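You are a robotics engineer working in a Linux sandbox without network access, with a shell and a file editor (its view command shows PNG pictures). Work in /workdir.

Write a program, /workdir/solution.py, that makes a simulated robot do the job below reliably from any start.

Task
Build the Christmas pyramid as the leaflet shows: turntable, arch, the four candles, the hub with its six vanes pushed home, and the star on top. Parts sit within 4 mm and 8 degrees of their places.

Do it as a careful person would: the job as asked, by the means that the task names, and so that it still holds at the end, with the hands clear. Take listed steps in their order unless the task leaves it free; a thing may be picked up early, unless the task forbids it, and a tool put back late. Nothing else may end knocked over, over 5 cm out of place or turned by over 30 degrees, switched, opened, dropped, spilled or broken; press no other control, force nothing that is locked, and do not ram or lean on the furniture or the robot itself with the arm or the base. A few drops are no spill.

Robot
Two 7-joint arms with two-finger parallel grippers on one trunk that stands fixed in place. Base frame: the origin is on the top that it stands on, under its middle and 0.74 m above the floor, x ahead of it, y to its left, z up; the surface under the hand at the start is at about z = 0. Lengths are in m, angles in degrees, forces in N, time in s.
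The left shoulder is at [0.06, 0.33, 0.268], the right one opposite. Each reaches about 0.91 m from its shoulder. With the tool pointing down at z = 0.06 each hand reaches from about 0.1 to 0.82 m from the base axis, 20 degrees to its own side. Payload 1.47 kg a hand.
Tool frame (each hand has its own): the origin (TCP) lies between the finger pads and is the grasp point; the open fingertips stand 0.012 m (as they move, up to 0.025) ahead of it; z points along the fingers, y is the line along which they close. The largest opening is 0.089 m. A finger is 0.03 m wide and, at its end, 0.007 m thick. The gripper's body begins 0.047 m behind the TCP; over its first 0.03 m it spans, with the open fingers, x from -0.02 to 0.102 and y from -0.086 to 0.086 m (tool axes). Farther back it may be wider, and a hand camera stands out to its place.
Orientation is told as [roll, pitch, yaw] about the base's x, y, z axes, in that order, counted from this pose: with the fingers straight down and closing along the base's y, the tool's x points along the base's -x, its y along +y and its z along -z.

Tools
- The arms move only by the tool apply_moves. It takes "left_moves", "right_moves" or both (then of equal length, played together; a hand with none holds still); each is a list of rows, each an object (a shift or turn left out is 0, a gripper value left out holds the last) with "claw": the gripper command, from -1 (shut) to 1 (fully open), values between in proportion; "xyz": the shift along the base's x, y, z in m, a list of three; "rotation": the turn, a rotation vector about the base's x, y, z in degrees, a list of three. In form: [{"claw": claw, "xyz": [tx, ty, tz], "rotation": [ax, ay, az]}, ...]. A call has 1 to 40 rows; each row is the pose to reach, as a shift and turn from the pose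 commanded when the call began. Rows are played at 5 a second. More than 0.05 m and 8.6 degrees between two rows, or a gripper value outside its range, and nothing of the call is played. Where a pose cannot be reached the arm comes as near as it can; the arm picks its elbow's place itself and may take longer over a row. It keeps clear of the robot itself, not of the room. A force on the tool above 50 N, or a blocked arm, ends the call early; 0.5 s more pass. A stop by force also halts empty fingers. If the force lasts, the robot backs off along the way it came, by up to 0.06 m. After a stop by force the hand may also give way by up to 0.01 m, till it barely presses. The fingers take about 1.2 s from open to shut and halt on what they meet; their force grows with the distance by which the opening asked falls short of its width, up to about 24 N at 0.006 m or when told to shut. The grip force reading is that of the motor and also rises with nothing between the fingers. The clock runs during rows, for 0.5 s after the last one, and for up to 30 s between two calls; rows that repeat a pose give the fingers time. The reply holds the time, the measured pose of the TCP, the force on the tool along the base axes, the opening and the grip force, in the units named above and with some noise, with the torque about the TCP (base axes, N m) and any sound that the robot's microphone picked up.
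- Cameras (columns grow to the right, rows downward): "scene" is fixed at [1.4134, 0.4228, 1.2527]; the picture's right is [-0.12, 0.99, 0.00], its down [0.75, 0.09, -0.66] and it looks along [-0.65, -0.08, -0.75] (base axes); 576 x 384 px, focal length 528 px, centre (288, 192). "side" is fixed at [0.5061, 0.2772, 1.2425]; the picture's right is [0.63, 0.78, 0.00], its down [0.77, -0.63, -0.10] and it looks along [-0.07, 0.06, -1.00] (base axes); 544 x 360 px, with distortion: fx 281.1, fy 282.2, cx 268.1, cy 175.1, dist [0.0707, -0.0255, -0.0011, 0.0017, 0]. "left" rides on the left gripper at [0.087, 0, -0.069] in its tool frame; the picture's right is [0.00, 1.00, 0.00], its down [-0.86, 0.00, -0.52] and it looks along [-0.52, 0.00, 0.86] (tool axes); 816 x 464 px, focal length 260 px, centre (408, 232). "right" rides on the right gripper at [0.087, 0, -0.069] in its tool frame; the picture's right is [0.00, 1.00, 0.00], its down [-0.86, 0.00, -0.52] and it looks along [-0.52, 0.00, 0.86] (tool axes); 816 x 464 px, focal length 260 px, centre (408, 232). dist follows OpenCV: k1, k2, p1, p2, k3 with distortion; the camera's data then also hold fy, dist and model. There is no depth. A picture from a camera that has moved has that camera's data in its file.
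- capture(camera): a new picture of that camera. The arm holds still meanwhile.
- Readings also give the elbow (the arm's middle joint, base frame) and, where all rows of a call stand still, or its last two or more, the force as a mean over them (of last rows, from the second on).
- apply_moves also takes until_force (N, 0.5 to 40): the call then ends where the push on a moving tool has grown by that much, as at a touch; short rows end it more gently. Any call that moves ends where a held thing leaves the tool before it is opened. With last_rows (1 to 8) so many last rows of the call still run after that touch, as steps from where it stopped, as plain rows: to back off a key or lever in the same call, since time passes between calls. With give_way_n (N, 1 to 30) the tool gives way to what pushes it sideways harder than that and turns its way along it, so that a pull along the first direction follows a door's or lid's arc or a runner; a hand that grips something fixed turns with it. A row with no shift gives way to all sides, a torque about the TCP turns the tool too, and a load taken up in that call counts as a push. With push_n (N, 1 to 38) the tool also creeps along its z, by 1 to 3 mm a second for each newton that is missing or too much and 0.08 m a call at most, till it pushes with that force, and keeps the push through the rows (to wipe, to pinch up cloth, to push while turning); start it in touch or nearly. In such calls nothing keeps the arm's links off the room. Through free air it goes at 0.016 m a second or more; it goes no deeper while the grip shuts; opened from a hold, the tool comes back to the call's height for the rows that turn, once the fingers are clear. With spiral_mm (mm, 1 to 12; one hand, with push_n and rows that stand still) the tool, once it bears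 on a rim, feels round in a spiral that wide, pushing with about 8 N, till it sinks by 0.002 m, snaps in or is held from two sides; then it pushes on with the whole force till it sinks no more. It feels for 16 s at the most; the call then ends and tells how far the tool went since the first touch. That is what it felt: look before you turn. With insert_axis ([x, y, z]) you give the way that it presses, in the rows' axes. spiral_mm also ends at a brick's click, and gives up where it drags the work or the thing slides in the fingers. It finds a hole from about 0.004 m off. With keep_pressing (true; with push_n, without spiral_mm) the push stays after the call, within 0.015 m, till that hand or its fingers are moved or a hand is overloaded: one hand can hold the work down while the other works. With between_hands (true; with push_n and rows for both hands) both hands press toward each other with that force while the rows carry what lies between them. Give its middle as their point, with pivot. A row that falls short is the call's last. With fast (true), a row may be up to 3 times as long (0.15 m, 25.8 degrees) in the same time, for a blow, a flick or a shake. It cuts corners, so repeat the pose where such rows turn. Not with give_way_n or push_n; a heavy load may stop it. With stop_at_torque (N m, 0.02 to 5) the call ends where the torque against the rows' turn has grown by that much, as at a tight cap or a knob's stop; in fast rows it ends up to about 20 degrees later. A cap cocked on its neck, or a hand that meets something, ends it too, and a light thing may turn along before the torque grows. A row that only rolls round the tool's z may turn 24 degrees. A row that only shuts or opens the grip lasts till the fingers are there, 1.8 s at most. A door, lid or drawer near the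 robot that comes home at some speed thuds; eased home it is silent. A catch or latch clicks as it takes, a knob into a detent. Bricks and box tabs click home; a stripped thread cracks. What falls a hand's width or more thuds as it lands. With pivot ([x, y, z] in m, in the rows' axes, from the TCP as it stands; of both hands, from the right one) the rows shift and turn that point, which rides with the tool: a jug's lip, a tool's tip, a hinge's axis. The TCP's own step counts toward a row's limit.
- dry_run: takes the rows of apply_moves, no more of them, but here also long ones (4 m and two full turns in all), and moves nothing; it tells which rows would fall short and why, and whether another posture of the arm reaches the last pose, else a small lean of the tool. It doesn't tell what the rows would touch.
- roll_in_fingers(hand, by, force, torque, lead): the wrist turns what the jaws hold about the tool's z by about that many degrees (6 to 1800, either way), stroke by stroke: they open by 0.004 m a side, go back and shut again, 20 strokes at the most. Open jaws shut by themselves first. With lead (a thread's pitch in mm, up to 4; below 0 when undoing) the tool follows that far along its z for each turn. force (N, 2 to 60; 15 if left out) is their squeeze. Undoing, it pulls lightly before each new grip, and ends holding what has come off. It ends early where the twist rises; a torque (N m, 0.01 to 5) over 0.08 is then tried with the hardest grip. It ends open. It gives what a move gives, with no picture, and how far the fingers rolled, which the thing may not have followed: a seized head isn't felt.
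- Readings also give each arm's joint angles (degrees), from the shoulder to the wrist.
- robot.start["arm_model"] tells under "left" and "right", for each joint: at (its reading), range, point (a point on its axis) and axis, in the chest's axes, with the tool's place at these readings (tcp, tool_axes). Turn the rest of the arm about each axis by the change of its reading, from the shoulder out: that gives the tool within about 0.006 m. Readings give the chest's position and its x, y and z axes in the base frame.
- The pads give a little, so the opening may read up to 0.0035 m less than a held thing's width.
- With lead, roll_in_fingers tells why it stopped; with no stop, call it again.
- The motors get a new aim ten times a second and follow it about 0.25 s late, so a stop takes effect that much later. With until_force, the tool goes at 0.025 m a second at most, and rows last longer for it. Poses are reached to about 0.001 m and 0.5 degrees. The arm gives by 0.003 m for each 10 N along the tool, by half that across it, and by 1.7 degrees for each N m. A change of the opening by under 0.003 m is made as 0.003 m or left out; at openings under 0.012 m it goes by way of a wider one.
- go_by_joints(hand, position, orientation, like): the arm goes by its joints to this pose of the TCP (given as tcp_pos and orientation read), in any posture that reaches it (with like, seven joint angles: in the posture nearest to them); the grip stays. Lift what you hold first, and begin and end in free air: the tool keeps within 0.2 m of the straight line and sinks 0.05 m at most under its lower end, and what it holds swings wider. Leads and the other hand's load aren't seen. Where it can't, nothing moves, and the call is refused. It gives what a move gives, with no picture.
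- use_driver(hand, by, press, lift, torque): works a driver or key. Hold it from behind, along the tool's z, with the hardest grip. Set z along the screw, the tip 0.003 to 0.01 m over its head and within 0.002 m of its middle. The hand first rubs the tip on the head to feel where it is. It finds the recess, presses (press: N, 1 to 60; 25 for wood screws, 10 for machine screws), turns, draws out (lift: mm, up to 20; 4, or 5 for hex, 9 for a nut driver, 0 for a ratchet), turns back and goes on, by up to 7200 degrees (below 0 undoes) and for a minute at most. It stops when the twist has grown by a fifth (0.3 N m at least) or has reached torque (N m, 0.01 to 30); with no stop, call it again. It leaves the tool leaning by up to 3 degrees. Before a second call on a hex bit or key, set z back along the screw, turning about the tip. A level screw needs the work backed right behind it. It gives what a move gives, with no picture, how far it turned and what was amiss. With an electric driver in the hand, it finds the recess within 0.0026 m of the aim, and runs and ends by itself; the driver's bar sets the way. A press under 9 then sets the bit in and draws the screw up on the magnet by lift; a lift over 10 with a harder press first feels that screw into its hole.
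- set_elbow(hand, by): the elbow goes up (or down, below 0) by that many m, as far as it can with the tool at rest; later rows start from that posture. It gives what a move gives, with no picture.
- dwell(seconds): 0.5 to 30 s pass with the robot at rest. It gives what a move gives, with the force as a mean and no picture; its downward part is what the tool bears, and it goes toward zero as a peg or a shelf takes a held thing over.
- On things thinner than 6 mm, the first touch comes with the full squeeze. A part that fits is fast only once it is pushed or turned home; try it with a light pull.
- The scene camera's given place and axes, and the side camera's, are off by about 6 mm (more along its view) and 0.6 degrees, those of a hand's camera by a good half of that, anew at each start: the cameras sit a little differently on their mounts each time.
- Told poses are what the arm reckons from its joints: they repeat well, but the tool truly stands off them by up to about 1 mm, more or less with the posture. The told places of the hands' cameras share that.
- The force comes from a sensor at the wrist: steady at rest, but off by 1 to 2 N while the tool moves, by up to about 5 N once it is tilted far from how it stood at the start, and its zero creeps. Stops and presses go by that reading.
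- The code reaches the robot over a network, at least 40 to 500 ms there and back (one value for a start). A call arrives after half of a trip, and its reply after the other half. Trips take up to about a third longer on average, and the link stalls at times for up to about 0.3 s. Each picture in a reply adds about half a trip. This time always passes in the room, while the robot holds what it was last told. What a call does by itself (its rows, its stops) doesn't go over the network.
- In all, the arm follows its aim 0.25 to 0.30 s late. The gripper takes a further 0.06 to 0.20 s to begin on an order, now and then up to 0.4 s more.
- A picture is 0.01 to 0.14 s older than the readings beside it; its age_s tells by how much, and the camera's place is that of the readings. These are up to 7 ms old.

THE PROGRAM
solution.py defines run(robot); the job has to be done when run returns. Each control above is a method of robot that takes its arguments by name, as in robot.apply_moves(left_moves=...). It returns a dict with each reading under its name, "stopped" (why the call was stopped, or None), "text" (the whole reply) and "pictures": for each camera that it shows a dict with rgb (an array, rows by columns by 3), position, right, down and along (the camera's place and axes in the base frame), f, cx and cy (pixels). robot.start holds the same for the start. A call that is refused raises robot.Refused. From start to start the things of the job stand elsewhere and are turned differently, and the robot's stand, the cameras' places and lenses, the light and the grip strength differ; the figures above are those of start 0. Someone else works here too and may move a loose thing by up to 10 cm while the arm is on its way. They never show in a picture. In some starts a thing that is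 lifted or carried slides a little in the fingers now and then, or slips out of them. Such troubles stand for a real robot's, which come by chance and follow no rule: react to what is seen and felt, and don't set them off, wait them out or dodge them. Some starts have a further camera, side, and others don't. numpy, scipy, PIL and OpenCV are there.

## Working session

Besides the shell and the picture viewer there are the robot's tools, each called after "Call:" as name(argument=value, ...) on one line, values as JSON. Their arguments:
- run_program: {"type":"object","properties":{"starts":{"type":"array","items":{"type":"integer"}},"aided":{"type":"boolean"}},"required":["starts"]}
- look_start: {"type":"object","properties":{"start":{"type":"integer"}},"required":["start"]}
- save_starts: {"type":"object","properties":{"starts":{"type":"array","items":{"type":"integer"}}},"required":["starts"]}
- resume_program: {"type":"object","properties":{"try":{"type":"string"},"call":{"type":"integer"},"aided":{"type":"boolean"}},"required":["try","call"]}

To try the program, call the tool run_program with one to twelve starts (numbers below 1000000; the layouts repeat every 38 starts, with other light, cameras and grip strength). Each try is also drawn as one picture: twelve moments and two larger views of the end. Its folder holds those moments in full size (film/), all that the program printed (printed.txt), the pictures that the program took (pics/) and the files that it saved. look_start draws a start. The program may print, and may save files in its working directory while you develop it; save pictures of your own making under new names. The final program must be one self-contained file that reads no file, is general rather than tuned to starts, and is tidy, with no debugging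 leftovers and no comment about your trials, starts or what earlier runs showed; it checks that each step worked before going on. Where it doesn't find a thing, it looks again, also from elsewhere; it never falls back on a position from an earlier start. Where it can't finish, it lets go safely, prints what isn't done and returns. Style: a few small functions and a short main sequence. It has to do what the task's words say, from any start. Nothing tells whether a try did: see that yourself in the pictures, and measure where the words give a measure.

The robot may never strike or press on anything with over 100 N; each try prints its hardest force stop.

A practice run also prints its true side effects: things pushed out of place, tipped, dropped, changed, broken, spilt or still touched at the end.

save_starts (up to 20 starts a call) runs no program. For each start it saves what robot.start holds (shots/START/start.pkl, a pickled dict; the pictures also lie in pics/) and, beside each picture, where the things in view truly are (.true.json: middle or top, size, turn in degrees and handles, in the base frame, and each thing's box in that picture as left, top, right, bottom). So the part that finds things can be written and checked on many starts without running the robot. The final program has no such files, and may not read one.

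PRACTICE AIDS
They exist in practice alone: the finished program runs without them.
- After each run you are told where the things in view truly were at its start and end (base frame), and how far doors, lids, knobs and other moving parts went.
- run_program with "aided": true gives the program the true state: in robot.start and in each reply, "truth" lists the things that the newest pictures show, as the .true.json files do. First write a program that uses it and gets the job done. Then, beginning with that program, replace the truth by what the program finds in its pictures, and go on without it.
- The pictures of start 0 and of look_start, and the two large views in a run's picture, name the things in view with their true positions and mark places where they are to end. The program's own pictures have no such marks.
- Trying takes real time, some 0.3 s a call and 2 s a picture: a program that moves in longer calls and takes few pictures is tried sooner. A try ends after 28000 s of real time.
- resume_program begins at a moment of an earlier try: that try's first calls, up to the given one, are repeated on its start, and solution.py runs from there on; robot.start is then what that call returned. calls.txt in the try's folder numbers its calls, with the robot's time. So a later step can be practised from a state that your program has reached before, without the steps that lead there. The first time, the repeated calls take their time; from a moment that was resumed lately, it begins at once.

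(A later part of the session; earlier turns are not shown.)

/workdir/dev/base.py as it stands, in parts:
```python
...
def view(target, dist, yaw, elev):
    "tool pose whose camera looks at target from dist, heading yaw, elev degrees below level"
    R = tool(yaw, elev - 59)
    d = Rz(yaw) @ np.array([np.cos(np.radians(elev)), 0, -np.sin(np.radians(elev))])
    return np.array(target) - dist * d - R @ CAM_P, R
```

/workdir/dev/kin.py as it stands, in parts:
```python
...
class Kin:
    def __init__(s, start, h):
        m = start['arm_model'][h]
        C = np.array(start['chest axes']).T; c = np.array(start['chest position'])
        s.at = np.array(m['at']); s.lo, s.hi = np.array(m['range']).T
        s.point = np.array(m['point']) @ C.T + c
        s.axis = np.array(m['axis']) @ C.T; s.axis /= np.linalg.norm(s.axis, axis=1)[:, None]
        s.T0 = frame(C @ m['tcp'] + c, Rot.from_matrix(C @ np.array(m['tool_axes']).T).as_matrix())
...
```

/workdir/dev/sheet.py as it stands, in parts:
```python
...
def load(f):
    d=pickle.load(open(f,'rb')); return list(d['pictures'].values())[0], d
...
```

View /workdir/tmp/a.png

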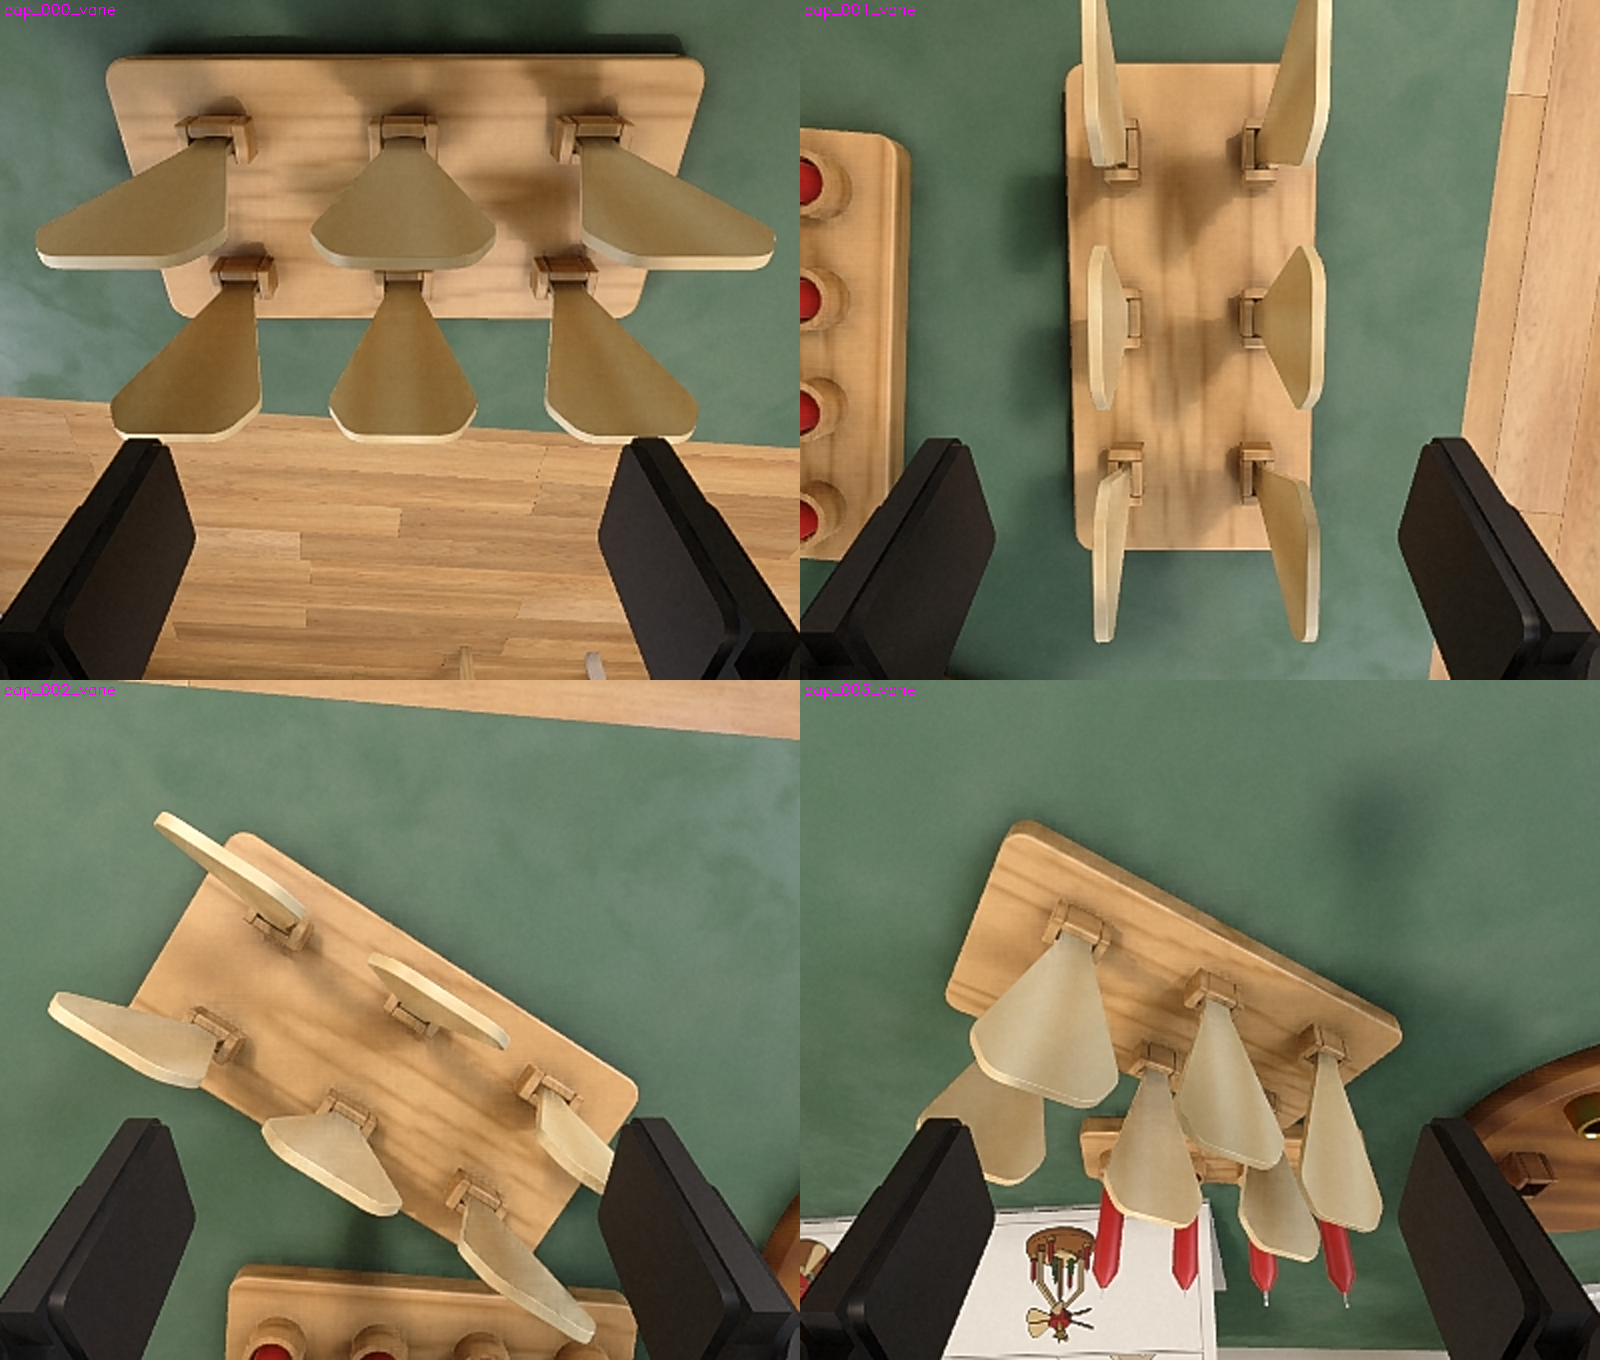

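View /workdir/tmp/b.png

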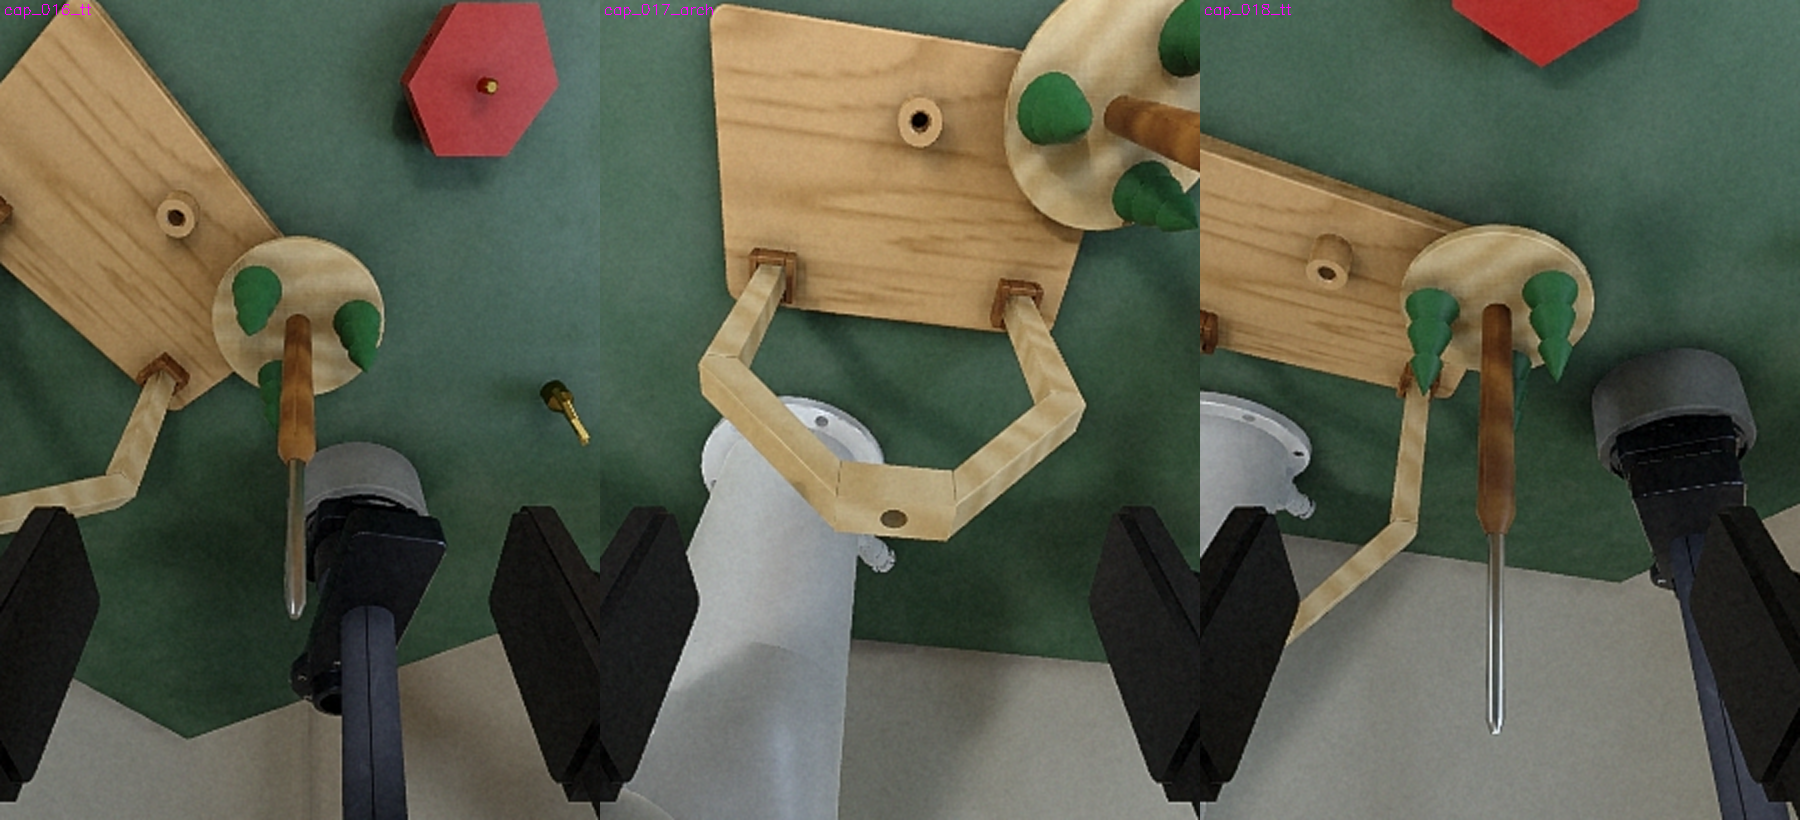

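```bash
cd /workdir; cat > dev/vis.py <<'E'
import numpy as np, cv2
from scipy.spatial.transform import Rotation as Rot
inv = np.linalg.inv
def unit(v): return v / np.maximum(np.linalg.norm(v, axis=-1, keepdims=True), 1e-12)
def pose(p=(0, 0, 0), turn=(0, 0, 0)):
    T = np.eye(4); T[:3, :3] = Rot.from_rotvec(turn, degrees=True).as_matrix(); T[:3, 3] = p
    return T
def twist(T): return np.r_[T[:3, 3], Rot.from_matrix(T[:3, :3]).as_rotvec(degrees=True)]
def apply(T, P): return np.asarray(P) @ T[:3, :3].T + T[:3, 3]

def ring(r, z, x=0, y=0, n=24):
    a = (np.arange(n) + 0.5) * 2 * np.pi / n
    return np.c_[x + r * np.cos(a), y + r * np.sin(a), np.full(n, z)]
def rect(w, d, z, x=0, y=0):
    return np.array([[x + i * w / 2, y + j * d / 2, z] for i, j in ((1, 1), (-1, 1), (-1, -1), (1, -1))])
def lathe(profile, x=0, y=0, n=24): return np.array([ring(r, z, x, y, n) for r, z in profile])
def box(w, d, z0, z1, x=0, y=0): return np.array([rect(w, d, z0, x, y), rect(w, d, z1, x, y)])
def plate(outline, t): return np.array([[(x, y, z) for x, z in outline] for y in (-t / 2, t / 2)], float)

class Shape:
    def __init__(s, solids, marks=()):
        A, B, N1, N2, s.planes = [], [], [], [], []
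        for V in solids:
            V = np.asarray(V) / 1000; W = np.roll(V, -1, 1); mid = V.mean((0, 1))
            side = unit(np.cross(W[:-1] - V[1:], W[1:] - V[:-1]))
            cap = unit(np.cross(V, W).sum(1))[[0, -1], None].repeat(V.shape[1], 1)
            N = np.concatenate([cap[:1], side, cap[1:]]); on = np.concatenate([V[:1], V])
            N *= np.sign(((on - mid) * N).sum(-1))[..., None]
            s.planes.append(np.unique(np.c_[N.reshape(-1, 3), (N * on).sum(-1).ravel()].round(7), axis=0))
            A += [V, V[:-1]]; B += [W, V[1:]]; N1 += [N[:-1], N[1:-1]]; N2 += [N[1:], np.roll(N[1:-1], 1, 1)]
        n_solid = sum(a.size // 3 for a in A)
        for V, n in marks:
            V = np.asarray(V) / 1000
            A.append(V); B.append(np.roll(V, -1, 0)); N1.append(V * 0 + n); N2.append(V * 0 + n)
        s.A, s.B, s.N1, s.N2 = (np.concatenate([x.reshape(-1, 3) for x in X]) for X in (A, B, N1, N2))
        s.sharp = ((s.N1 * s.N2).sum(1) < 0.6) | (np.arange(len(s.A)) >= n_solid)
    def hides(s, eye, P):
        hid = np.zeros(len(P), bool)
        for pl in s.planes:
            gap = pl[:, 3] - 2e-4 - pl[:, :3] @ eye; rate = (P - eye) @ pl[:, :3].T
            t = gap / np.where(np.abs(rate) < 1e-12, 1e-12, rate)
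            hid |= np.where(rate < 0, t, 0).max(1).clip(0) < np.where(rate >= 0, t, 1).min(1).clip(max=1)
        return hid

class Node:
    def __init__(s, T, shape=None, hand=None):
        s.T, s.shape, s.hand = T, shape, hand
    def world(s, view): return s.T if s.hand is None else view.tools[s.hand] @ s.T

class View:
    def __init__(s, pic, mount, tools=None):
        s.rgb = pic['rgb']; s.f = pic['f']; s.c = np.array([pic['cx'], pic['cy']]) - 0.5
        s.lab = cv2.cvtColor(s.rgb.astype(np.float32) / 255, cv2.COLOR_RGB2Lab)
        s.told = np.eye(4); s.told[:3, 3] = pic['position']
        s.told[:3, :3] = Rot.from_matrix(np.c_[pic['right'], pic['down'], pic['along']]).as_matrix()
        s.mount, s.tools, s.slack = mount, tools, Node(np.eye(4))
    @property
    def T(s): return s.told @ s.slack.T @ s.mount.T
    def project(s, P):
        Q = apply(inv(s.T), P)
        return s.f * Q[..., :2] / np.maximum(Q[..., 2:], 1e-3) + s.c
    def sample(s, img, uv):
        uv = uv.astype(np.float32)
        return cv2.remap(img, uv[..., 0], uv[..., 1], cv2.INTER_LINEAR, borderMode=cv2.BORDER_REPLICATE)
    def on_plane(s, uv, z):
        d = np.c_[(np.atleast_2d(uv) - s.c) / s.f, np.ones(len(np.atleast_2d(uv)))] @ s.T[:3, :3].T
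        return s.T[:3, 3] + d * ((z - s.T[2, 3]) / d[:, 2:])

FINGERS = np.array([[0, 464], [60, 464], [160, 360], [215, 340], [275, 265], [315, 265], [335, 325], [300, 405], [516, 405], [480, 325], [500, 265], [540, 265], [600, 340], [655, 360], [756, 464]])
def outline(view, body, scene, gap=3.0):
    sh, T = body.shape, body.world(view); eye = apply(inv(T), view.T[:3, 3])
    f1, f2 = (((eye - sh.A) * N).sum(1) > 0 for N in (sh.N1, sh.N2))
    e = np.flatnonzero((f1 != f2) | (f1 & sh.sharp))
    px = np.linalg.norm(view.project(apply(T, sh.A[e])) - view.project(apply(T, sh.B[e])), axis=1).clip(1e-6, 600)
    ends = np.cumsum(px); at = np.arange(gap / 2, ends[-1], gap); k = np.searchsorted(ends, at)
    e, t = e[k], 1 - (ends[k] - at) / px[k]
    P = sh.A[e] + t[:, None] * (sh.B[e] - sh.A[e]); W = apply(T, P); uv = view.project(W)
    ok = (uv > 4).all(1) & (uv < np.array(view.rgb.shape[1::-1]) - 5).all(1)
    ok &= np.array([cv2.pointPolygonTest(FINGERS, tuple(p), False) < 0 for p in uv])
    for other in {body, *scene}:
        back = inv(other.world(view))
        ok[ok] = ~other.shape.hides(apply(back, view.T[:3, 3]), apply(back, W[ok]))
    d = unit(view.project(apply(T, P + 1e-3 * unit(sh.B[e] - sh.A[e]))) - uv)
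    return e[ok], t[ok], P[ok], uv[ok], (d[:, ::-1] * [1, -1])[ok]

def nearest_edges(view, uv, n, reach):
    s = np.arange(-reach - 1.5, reach + 1.51, 0.5); along = n[:, ::-1] * [1, -1]
    prof = sum(view.sample(view.lab, uv[:, None] + s[:, None] * n[:, None] + k * along[:, None]) for k in (-1, 0, 1)) / 3
    g = np.linalg.norm(prof[:, 4:] + prof[:, 3:-1] - prof[:, 1:-3] - prof[:, :-4], axis=2) / 3
    s = s[2:-2]; a, b, c = g[:, :-2], g[:, 1:-1], g[:, 2:]
    merit = np.where((b >= a) & (b > c), np.sqrt(b) * np.exp(-(s[1:-1] / reach) ** 2), 0)
    k = merit.argmax(1); i = np.arange(len(k)); a, b, c = a[i, k], b[i, k], c[i, k]
    off = s[1:-1][k] + 0.25 * (a - c) / np.minimum(a - 2 * b + c, -1e-6)
    return off, np.where(merit[i, k] > 0, np.clip((b - 1.0) / 4, 0, 1), 0)
E
cat > dev/meas.py <<'E'
# development only: bundle adjustment that also frees the shapes' dimensions
import sys, glob, pickle
sys.path.insert(0,'/workdir/dev')
from vis import *
from PIL import Image
np.set_printoptions(precision=3,suppress=True,linewidth=170)
def load_views(files, mounts):
    out=[]
    for f in files:
        d=pickle.load(open(f,'rb')); h=list(d['pictures'])[0]
        v=View(d['pictures'][h], mounts[h]); v.name=f.split('/')[-1]; v.read=d.get('read'); v.hand=h; out.append(v)
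    return out
def adjust(pairs, free, dims=None, build=None, scene=(), reaches=(8,6,4,3,2,2,1.5,1.5), verbose=True):
    """pairs: (view, body); free: {node: sigma6}; dims: {name:[value,sigma]}; build: {body: fn(dims)}"""
    dims=dims or {}; build=build or {}
    T0={n:n.T.copy() for n in free}; d0={k:v[0] for k,v in dims.items()}
    names=[k for k in dims if dims[k][1]>0]
    sig=np.concatenate([np.array(s,float) for s in free.values()]+[[dims[k][1] for k in names]])
    val=lambda: {k:v[0] for k,v in dims.items()}
    def rebuild():
        for b,fn in build.items(): b.shape=fn(val())
    rebuild()
    for reach in reaches:
        M=[]
        for v,b in pairs:
            e,t,P,uv,n=outline(v,b,scene)
            if len(e)<3: continue
            off,w=nearest_edges(v,uv,n,reach)
            M.append((v,b,e,t,uv+off[:,None]*n,n,w))
        def res(): return np.concatenate([((v.project(apply(b.world(v),b.shape.A[e]+t[:,None]*(b.shape.B[e]-b.shape.A[e])))-g)*n).sum(1) for v,b,e,t,g,n,w in M])
        w0=np.concatenate([m[-1] for m in M])
        r=res(); J=[]
        for nd in free:
            for i in range(6):
                if free[nd][i]==0: J.append(r*0); continue
                h=np.zeros(6); h[i]=1e-4 if i<3 else 0.02; T=nd.T; nd.T=T@pose(h[:3],h[3:]); J.append((res()-r)/h[i]); nd.T=T
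        for k in names:
            dims[k][0]+=0.02; rebuild(); J.append((res()-r)/0.02); dims[k][0]-=0.02
        rebuild()
        J=np.array(J).T*sig
        x0=np.concatenate([twist(inv(T0[n])@n.T) for n in free]+[[dims[k][0]-d0[k] for k in names]])/np.where(sig>0,sig,1)
        dx=np.zeros(len(sig))
        for it in range(6):
            w=w0/(1+((r+J@dx)/(0.25*reach))**2)
            H=J.T@(J*w[:,None])+np.eye(len(sig)); dx=-np.linalg.solve(H,J.T@(w*r)+x0)
        dx*=sig
        for i,nd in enumerate(free): nd.T=nd.T@pose(dx[6*i:6*i+3],dx[6*i+3:6*i+6])
        for i,k in enumerate(names): dims[k][0]+=dx[6*len(free)+i]
        rebuild()
    sd=np.sqrt(np.diag(inv(H)))*sig; r=res()
    if verbose:
        print('points',len(r),'median |r|',np.median(np.abs(r[w0>0.5])).round(3))
        print(' '.join(f'{k}={dims[k][0]:.2f}({sd[6*len(free)+i]:.2f})' for i,k in enumerate(names)))
    return sd
def draw(views, bodies, out, sc=3, cols=2, pad=15, scene=(), size=None):
    ims=[]
    for v in views:
        uv=np.vstack([outline(v,b,list(bodies)+list(scene),1.5)[3] for b in bodies])
        if len(uv)==0: continue
        x0,y0=np.maximum(uv.min(0)-pad,0).astype(int); x1,y1=(uv.max(0)+pad).astype(int)
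        if size: x1=min(x1,x0+size[0]); y1=min(y1,y0+size[1])
        im=cv2.resize(v.rgb[y0:y1,x0:x1],None,fx=sc,fy=sc,interpolation=cv2.INTER_CUBIC).copy()
        for p in uv: cv2.circle(im,tuple(np.round(((p-[x0,y0]+0.5)*sc-0.5)*16).astype(int)),8,(0,255,255),-1,cv2.LINE_AA,4)
        ims.append(im)
    H=max(i.shape[0] for i in ims); W=max(i.shape[1] for i in ims)
    ims=[np.pad(i,((0,H-i.shape[0]),(0,W-i.shape[1]),(0,0))) for i in ims]
    while len(ims)%cols: ims.append(np.zeros_like(ims[0]))
    Image.fromarray(np.vstack([np.hstack(ims[i:i+cols]) for i in range(0,len(ims),cols)])).save(out)
MM=np.array([1000]*3+[1]*3)
UP=(0,0,1)
def base_shape(d):
    so=[lathe([(d['R'],0),(d['R'],d['H']-d['ch']),(d['R']-d['ch'],d['H'])],n=64),lathe([(d['br'],d['H']),(d['br'],d['bz'])])]
    mk=[(ring(d['bh'],d['bz']),UP)]
    for i in (-1,1):
        so.append(box(d['sw'],d['sw'],d['H'],d['sz'],i*d['sx'])); mk.append((rect(d['sh'],d['sh'],d['sz'],i*d['sx']),UP))
        for j in (-1,1):
            so.append(lathe([(d['cr'],d['H']),(d['cr'],d['cz'])],i*d['cx'],j*d['cy'])); mk.append((ring(d['chh'],d['cz'],i*d['cx'],j*d['cy']),UP))
    return Shape(so,mk)
E
cat > tmp/m1.py <<'E'
import sys; sys.path.insert(0,'/workdir/dev')
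from meas import *
mounts={h:Node(np.eye(4)) for h in('left','right')}
V=load_views(sorted(glob.glob('runs/008_start0/cap*base.pkl')),mounts)
dims=dict(R=[100,0],H=[18,2],ch=[2,1],br=[8,1],bz=[38,2],bh=[3.5,1],sw=[21,1],sz=[34,2],sx=[64,2],sh=[14,1],cr=[11,1],cz=[32,2],cx=[58,3],cy=[58,3],chh=[8,1])
b=Node(pose([0.4,0.237,0],[0,0,45]))
b.shape=base_shape({k:v[0] for k,v in dims.items()})
ms=[.003,.003,.003,.35,.35,.35]
adjust([(v,b) for v in V],{b:[.002,.002,0,0,0,1],mounts['left']:ms,mounts['right']:ms},reaches=(12,10,8,6))
adjust([(v,b) for v in V],{b:[.002,.002,0,0,0,1],mounts['left']:ms,mounts['right']:ms},dims,{b:base_shape})
free={b:[.002,.002,0,0,0,1],mounts['left']:ms,mounts['right']:ms}
free.update({v.slack:[.0005]*3+[.1]*3 for v in V})
adjust([(v,b) for v in V],free,dims,{b:base_shape},reaches=(3,2,2,1.5,1.5))
print(twist(b.T)*MM)
for h in mounts: print(h,twist(mounts[h].T)*MM)
for v in V: print(v.name,v.hand,twist(v.slack.T)*MM)
draw([V[3],V[6]],[b],'tmp/a.png',sc=2.5,size=(380,330))
E
time python3 tmp/m1.py
```

```text
points 8380 median |r| 1.268

points 8187 median |r| 0.35
H=20.82(0.09) ch=6.09(0.11) br=9.07(0.04) bz=38.68(0.13) bh=3.17(0.09) sw=16.62(0.06) sz=38.16(0.09) sx=62.45(0.05) sh=16.55(0.07) cr=10.92(0.02) cz=34.73(0.07) cx=57.49(0.04) cy=57.42(0.04) chh=7.08(0.04)
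points 8158 median |r| 0.217
H=21.10(0.54) ch=6.61(0.12) br=9.07(0.03) bz=38.87(0.54) bh=3.22(0.08) sw=16.50(0.06) sz=38.68(0.54) sx=62.16(0.05) sh=16.57(0.07) cr=10.91(0.02) cz=35.06(0.53) cx=57.37(0.04) cy=57.37(0.04) chh=6.98(0.04)
[399.752 237.678   0.      0.      0.     44.812]
left [ 1.21   2.445  5.17   0.278 -0.228  0.323]
right [ 1.34  -1.02   0.406  0.379  0.005  0.255]
cap_006_base.pkl left [-0.43   0.058  0.366 -0.056  0.026 -0.043]
cap_007_base.pkl left [-0.034 -0.052 -0.014  0.066 -0.035 -0.045]
cap_008_base.pkl left [-0.063  0.116 -0.237  0.064  0.072  0.011]
cap_009_base.pkl left [ 0.012 -0.001 -0.213 -0.026  0.015 -0.002]
cap_010_base.pkl left [ 0.131 -0.024 -0.109 -0.062 -0.04  -0.008]
cap_011_base.pkl left [ 0.252  0.178  0.097 -0.016 -0.017  0.039]
cap_012_base.pkl left [ 0.119 -0.251  0.114  0.05  -0.007  0.031]
cap_013_base.pkl right [-0.09   0.162  0.043 -0.013 -0.006 -0.022]
cap_014_base.pkl right [-0.122 -0.23   0.062  0.029 -0.014 -0.003]
cap_015_base.pkl right [ 0.211  0.061 -0.102 -0.015  0.023  0.006]
real	0m3.740s
user	0m5.456s
sys	0m0.187s
```

View /workdir/tmp/a.png

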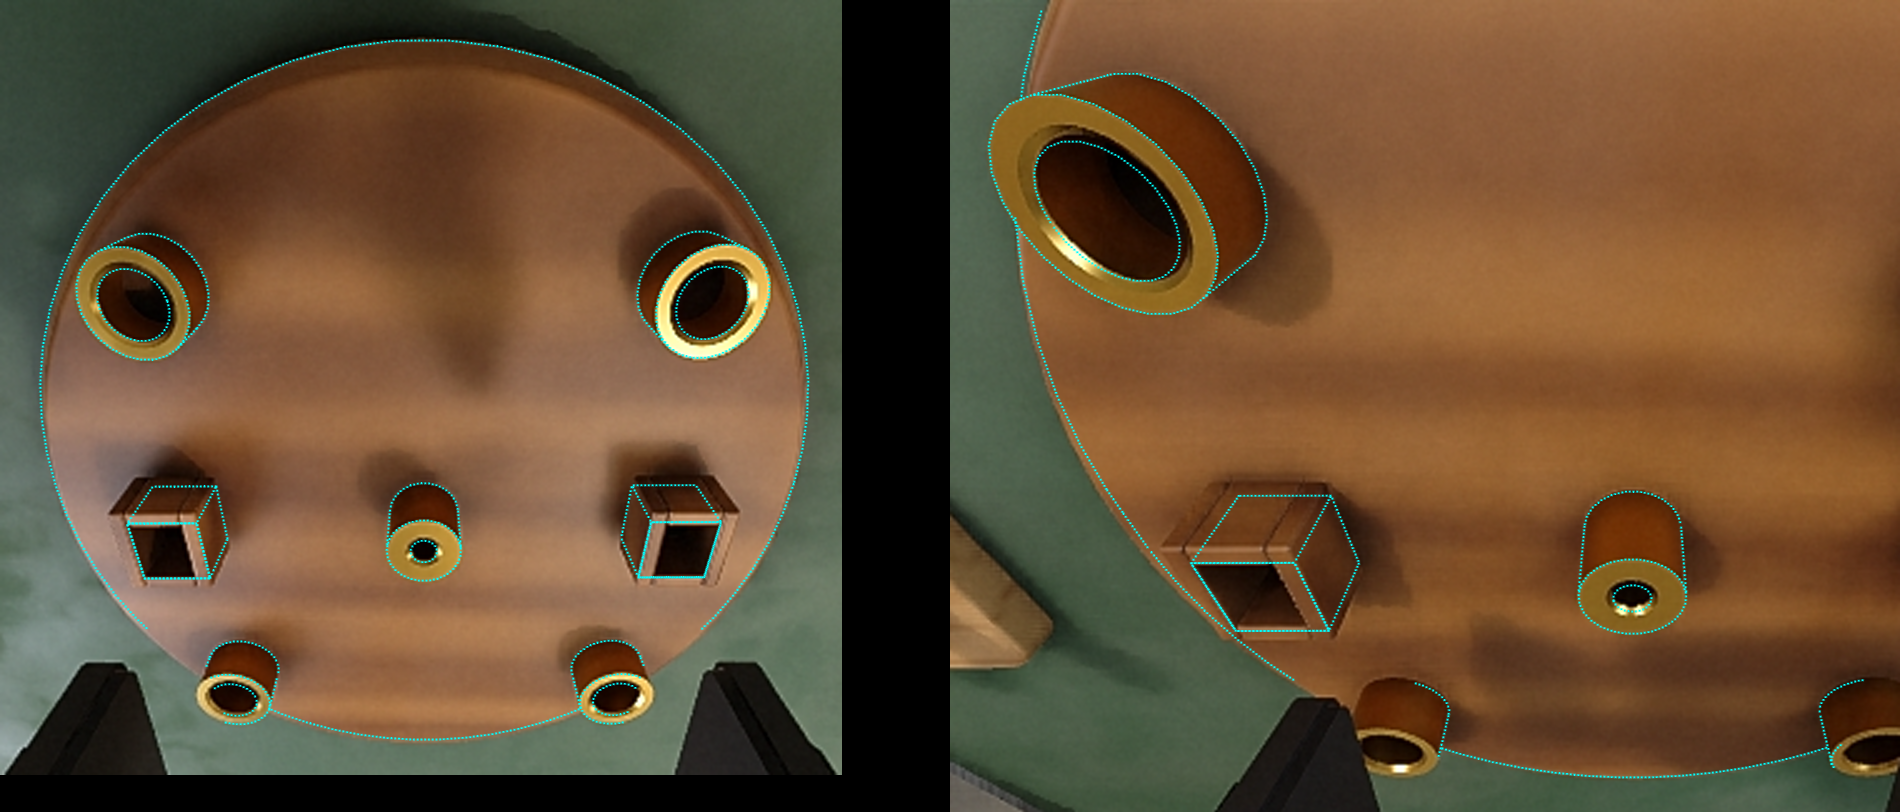

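```bash
cd /workdir; cat > tmp/m1.py <<'E'
import sys; sys.path.insert(0,'/workdir/dev')
from meas import *
def base_shape(d):
    so=[lathe([(d['R']-d['c0'],0),(d['R'],d['c0']),(d['R'],d['H']-d['ch']),(d['R']-d['ch2'],d['H'])],n=96),lathe([(d['br'],d['H']),(d['br'],d['bz'])],n=32)]
    mk=[(ring(d['bh'],d['bz']),UP)]
    for i in (-1,1):
        so.append(box(d['sw'],d['sd'],d['H'],d['sz'],i*d['sx'])); mk.append((rect(d['sh'],d['sk'],d['sz']-d['sdz'],i*d['sx']),UP))
        for j in (-1,1):
            so.append(lathe([(d['cr'],d['H']),(d['cr'],d['cz'])],i*d['cx'],j*d['cy'],32)); mk.append((ring(d['chh'],d['cz']-d['cdz'],i*d['cx'],j*d['cy']),UP))
    return Shape(so,mk)
mounts={h:Node(np.eye(4)) for h in('left','right')}; m2={h:Node(np.eye(4)) for h in('left','right')}
V=load_views(sorted(glob.glob('runs/008_start0/cap*base.pkl')),mounts)+load_views(sorted(glob.glob('runs/006_start2/cap*base.pkl'))+['runs/006_start2/cap_018_vane.pkl'],m2)+load_views(['runs/006_start2/cap_009_tt.pkl','runs/006_start2/cap_010_tt.pkl'],m2)
dims=dict(R=[100,1],H=[20,2],c0=[1,1],ch=[3,1],ch2=[3,1],br=[9,1],bz=[38,0],bh=[4,.3],sw=[21,1],sd=[22,1],sz=[38,1],sx=[64,2],sh=[14.5,1],sk=[16,1],sdz=[.01,0],cr=[11,1],cz=[34,2],cx=[57.4,3],cy=[57.4,3],chh=[7.4,1],cdz=[1,.5])
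b=Node(pose([0.4,0.237,0],[0,0,45]))
b.shape=base_shape({k:v[0] for k,v in dims.items()})
ms=[.003,.003,.003,.35,.35,.35]
free={b:[.002,.002,0,0,0,1],mounts['left']:ms,mounts['right']:ms,m2['left']:ms,m2['right']:ms}
adjust([(v,b) for v in V],free,reaches=(12,10,8,6,4,3))
free.update({v.slack:[.0003]*3+[.07]*3 for v in V})
adjust([(v,b) for v in V],free,dims,{b:base_shape},reaches=(3,2,2,1.5,1.5,1.5))
print(twist(b.T)*MM)
for h in mounts: print(h,twist(mounts[h].T)*MM,twist(m2[h].T)*MM)
print(np.std([twist(v.slack.T)*MM for v in V],0))
pickle.dump({'0':{h:mounts[h].T for h in mounts},'2':{h:m2[h].T for h in m2}},open('tmp/mounts.pkl','wb'))
draw([V[6],V[-1]],[b],'tmp/a.png',sc=3,size=(310,300))
E
time python3 tmp/m1.py
```

```text
points 12550 median |r| 0.851

points 13599 median |r| 0.17
R=99.52(0.19) H=20.19(0.08) c0=1.56(0.16) ch=7.73(0.11) ch2=3.95(0.04) br=9.01(0.03) bh=3.22(0.07) sw=20.38(0.06) sd=22.17(0.07) sz=37.73(0.08) sx=63.84(0.12) sh=12.82(0.06) sk=14.92(0.08) cr=10.84(0.02) cz=34.09(0.08) cx=57.13(0.11) cy=57.13(0.11) chh=7.40(1.00) cdz=1.00(0.50)
[399.687 237.546   0.      0.      0.     45.024]
left [ 1.006  1.315  6.474 -0.054 -0.145  0.142] [-6.473  0.647  7.804  0.118 -0.042  0.258]
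right [ 1.086 -2.378  1.946 -0.043 -0.003 -0.03 ] [ 0.586  0.716 -4.454 -0.153 -0.018  0.161]
[0.15  0.212 0.173 0.031 0.019 0.024]
real	0m5.427s
user	0m8.155s
sys	0m0.201s
```

View /workdir/tmp/a.png

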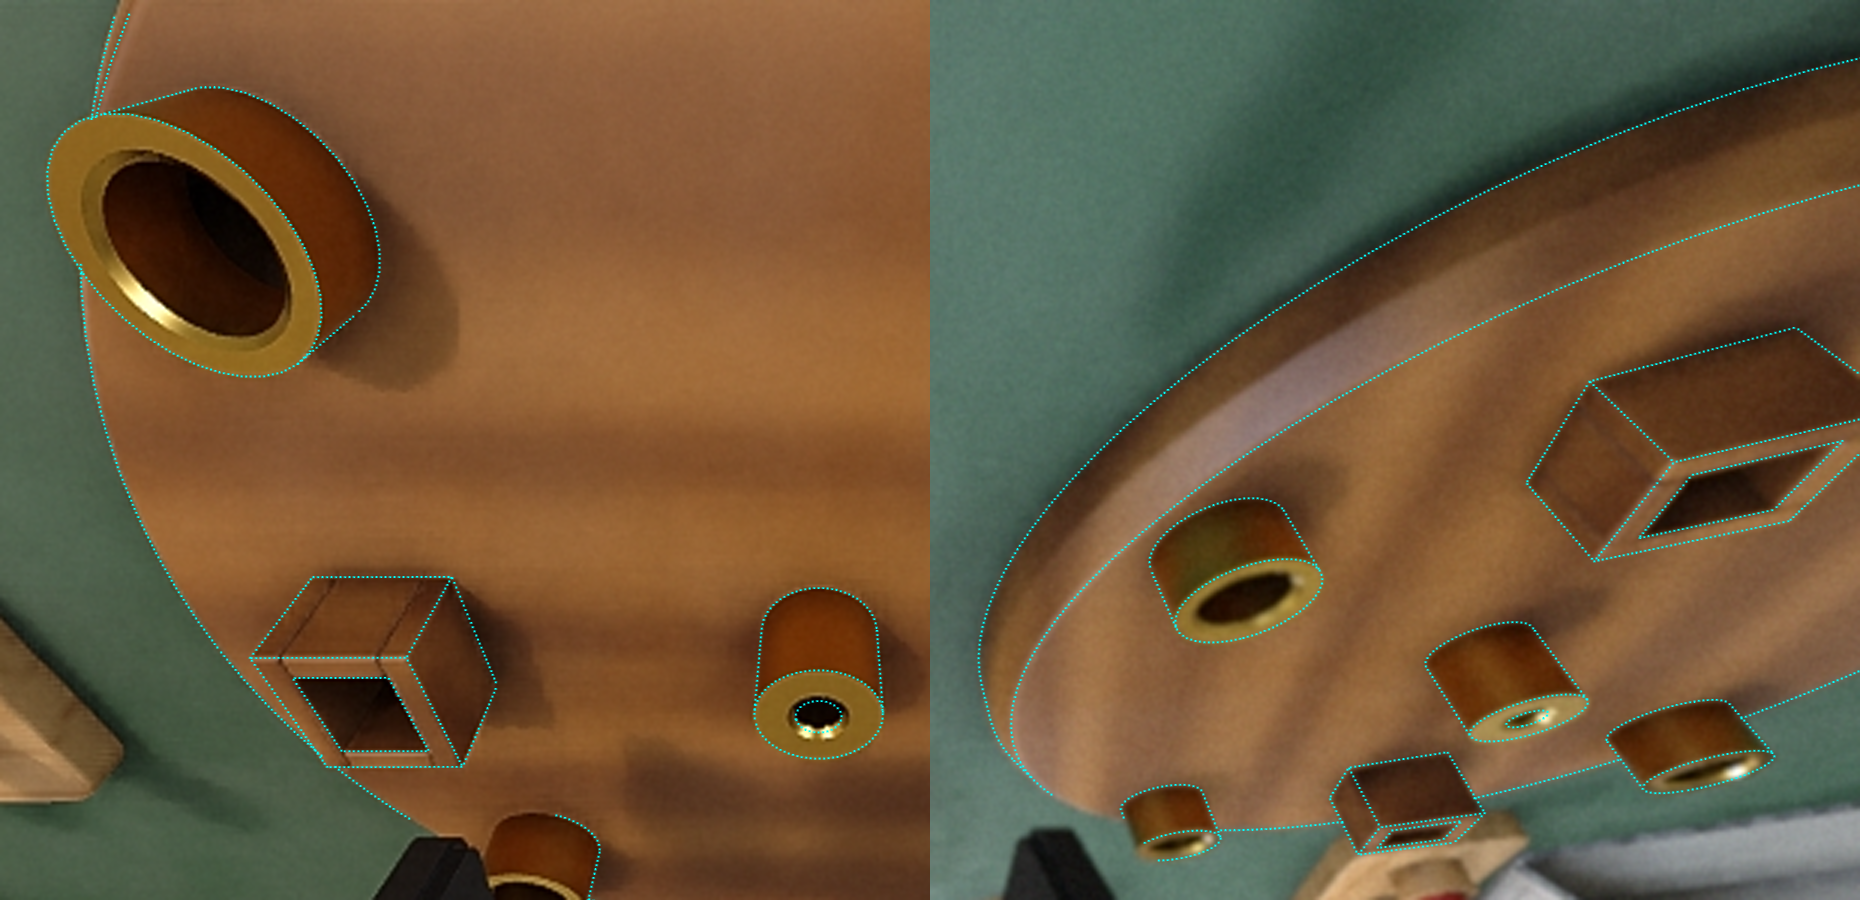

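```bash
cd /workdir; cat > tmp/m2.py <<'E'
import sys; sys.path.insert(0,'/workdir/dev')
from meas import *
M=pickle.load(open('tmp/mounts.pkl','rb'))
m0={h:Node(T) for h,T in M['0'].items()}; m2={h:Node(T) for h,T in M['2'].items()}
def go(V,b,fn,dims,sig,out,reach=(6,4,3,2,2,1.5,1.5,1.5),**kw):
    b.shape=fn({k:v[0] for k,v in dims.items()})
    free={b:sig}; free.update({v.slack:[.0003]*3+[.05]*3 for v in V})
    adjust([(v,b) for v in V],free,dims,{b:fn},reaches=reach)
    print(twist(b.T)*MM); draw(V[:kw.pop('n',9)],[b],out,**kw)
def hub(d):
    mk=[]
    for k in range(6):
        T=pose(turn=[0,0,60*k])@pose([d['a'],0,d['sz']],[d['pitch'],0,0])
        mk.append((apply(T,rect(d['sw'],d['st'],0)[:,[2,0,1]]),T[:3,0]))
    return Shape([lathe([(d['a']/np.cos(np.pi/6),0),(d['a']/np.cos(np.pi/6),d['H'])],n=6),lathe([(d['pr'],d['H']),(d['pr'],d['pz']-d['pc']),(d['pr']-d['pc'],d['pz'])])],mk)
r='runs/006_start2/'
if __name__=='__main__':
    V=load_views(sorted(glob.glob(r+'cap*hub.pkl'))+[r+'cap_010_tt.pkl'],m2)
    go(V,Node(pose([.412,.026,0],[0,0,29])),hub,dict(a=[28,1],H=[26,2],sz=[13,2],pitch=[30,5],sw=[12,2],st=[3.4,1],pr=[2.5,1],pz=[38.5,1],pc=[.7,.2]),[.002,.002,0,0,0,2],'tmp/a.png',sc=2.5,cols=3)
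    def star(d):
        so=[lathe([(d['r'],0),(d['r'],d['h'])])]
        a=np.radians(90+36*np.arange(10)); R=np.where(np.arange(10)%2,d['ri'],d['ro']); P=np.c_[R*np.cos(a),d['cz']+R*np.sin(a)]
        for k in range(0,10,2): so.append(plate([P[k-1],P[k],P[k+1],(0,d['cz'])],d['t']))
        return Shape(so)
    V=load_views(sorted(glob.glob(r+'cap*star.pkl')),m2)
    go(V,Node(pose([.236,-.185,0],[0,0,44])),star,dict(r=[8,1],h=[14,3],ri=[9,2],ro=[21,1],cz=[30,2],t=[4,1]),[.002,.002,0,0,0,2],'tmp/b.png',sc=4,cols=3)
E
time python3 tmp/m2.py; python3 -c "
from PIL import Image
a=Image.open('tmp/a.png');b=Image.open('tmp/b.png');c=Image.new('RGB',(max(a.width,b.width),a.height+b.height));c.paste(a,(0,0));c.paste(b,(0,a.height));c.save('tmp/c.png')"
```

```text
points 1940 median |r| 0.207
a=27.87(0.04) H=25.57(0.07) sz=13.56(0.10) pitch=34.37(1.02) sw=12.03(0.28) st=3.12(0.12) pr=2.77(0.04) pz=37.56(0.23) pc=0.75(0.19)
[412.123  26.985   0.      0.      0.     29.086]
points 657 median |r| 0.354
r=7.59(0.08) h=13.36(0.29) ri=8.73(0.11) ro=20.49(0.12) cz=30.13(0.23) t=3.72(0.08)
[ 236.612 -184.697    0.       0.       0.      44.275]
real	0m2.222s
user	0m2.471s
sys	0m0.096s
```

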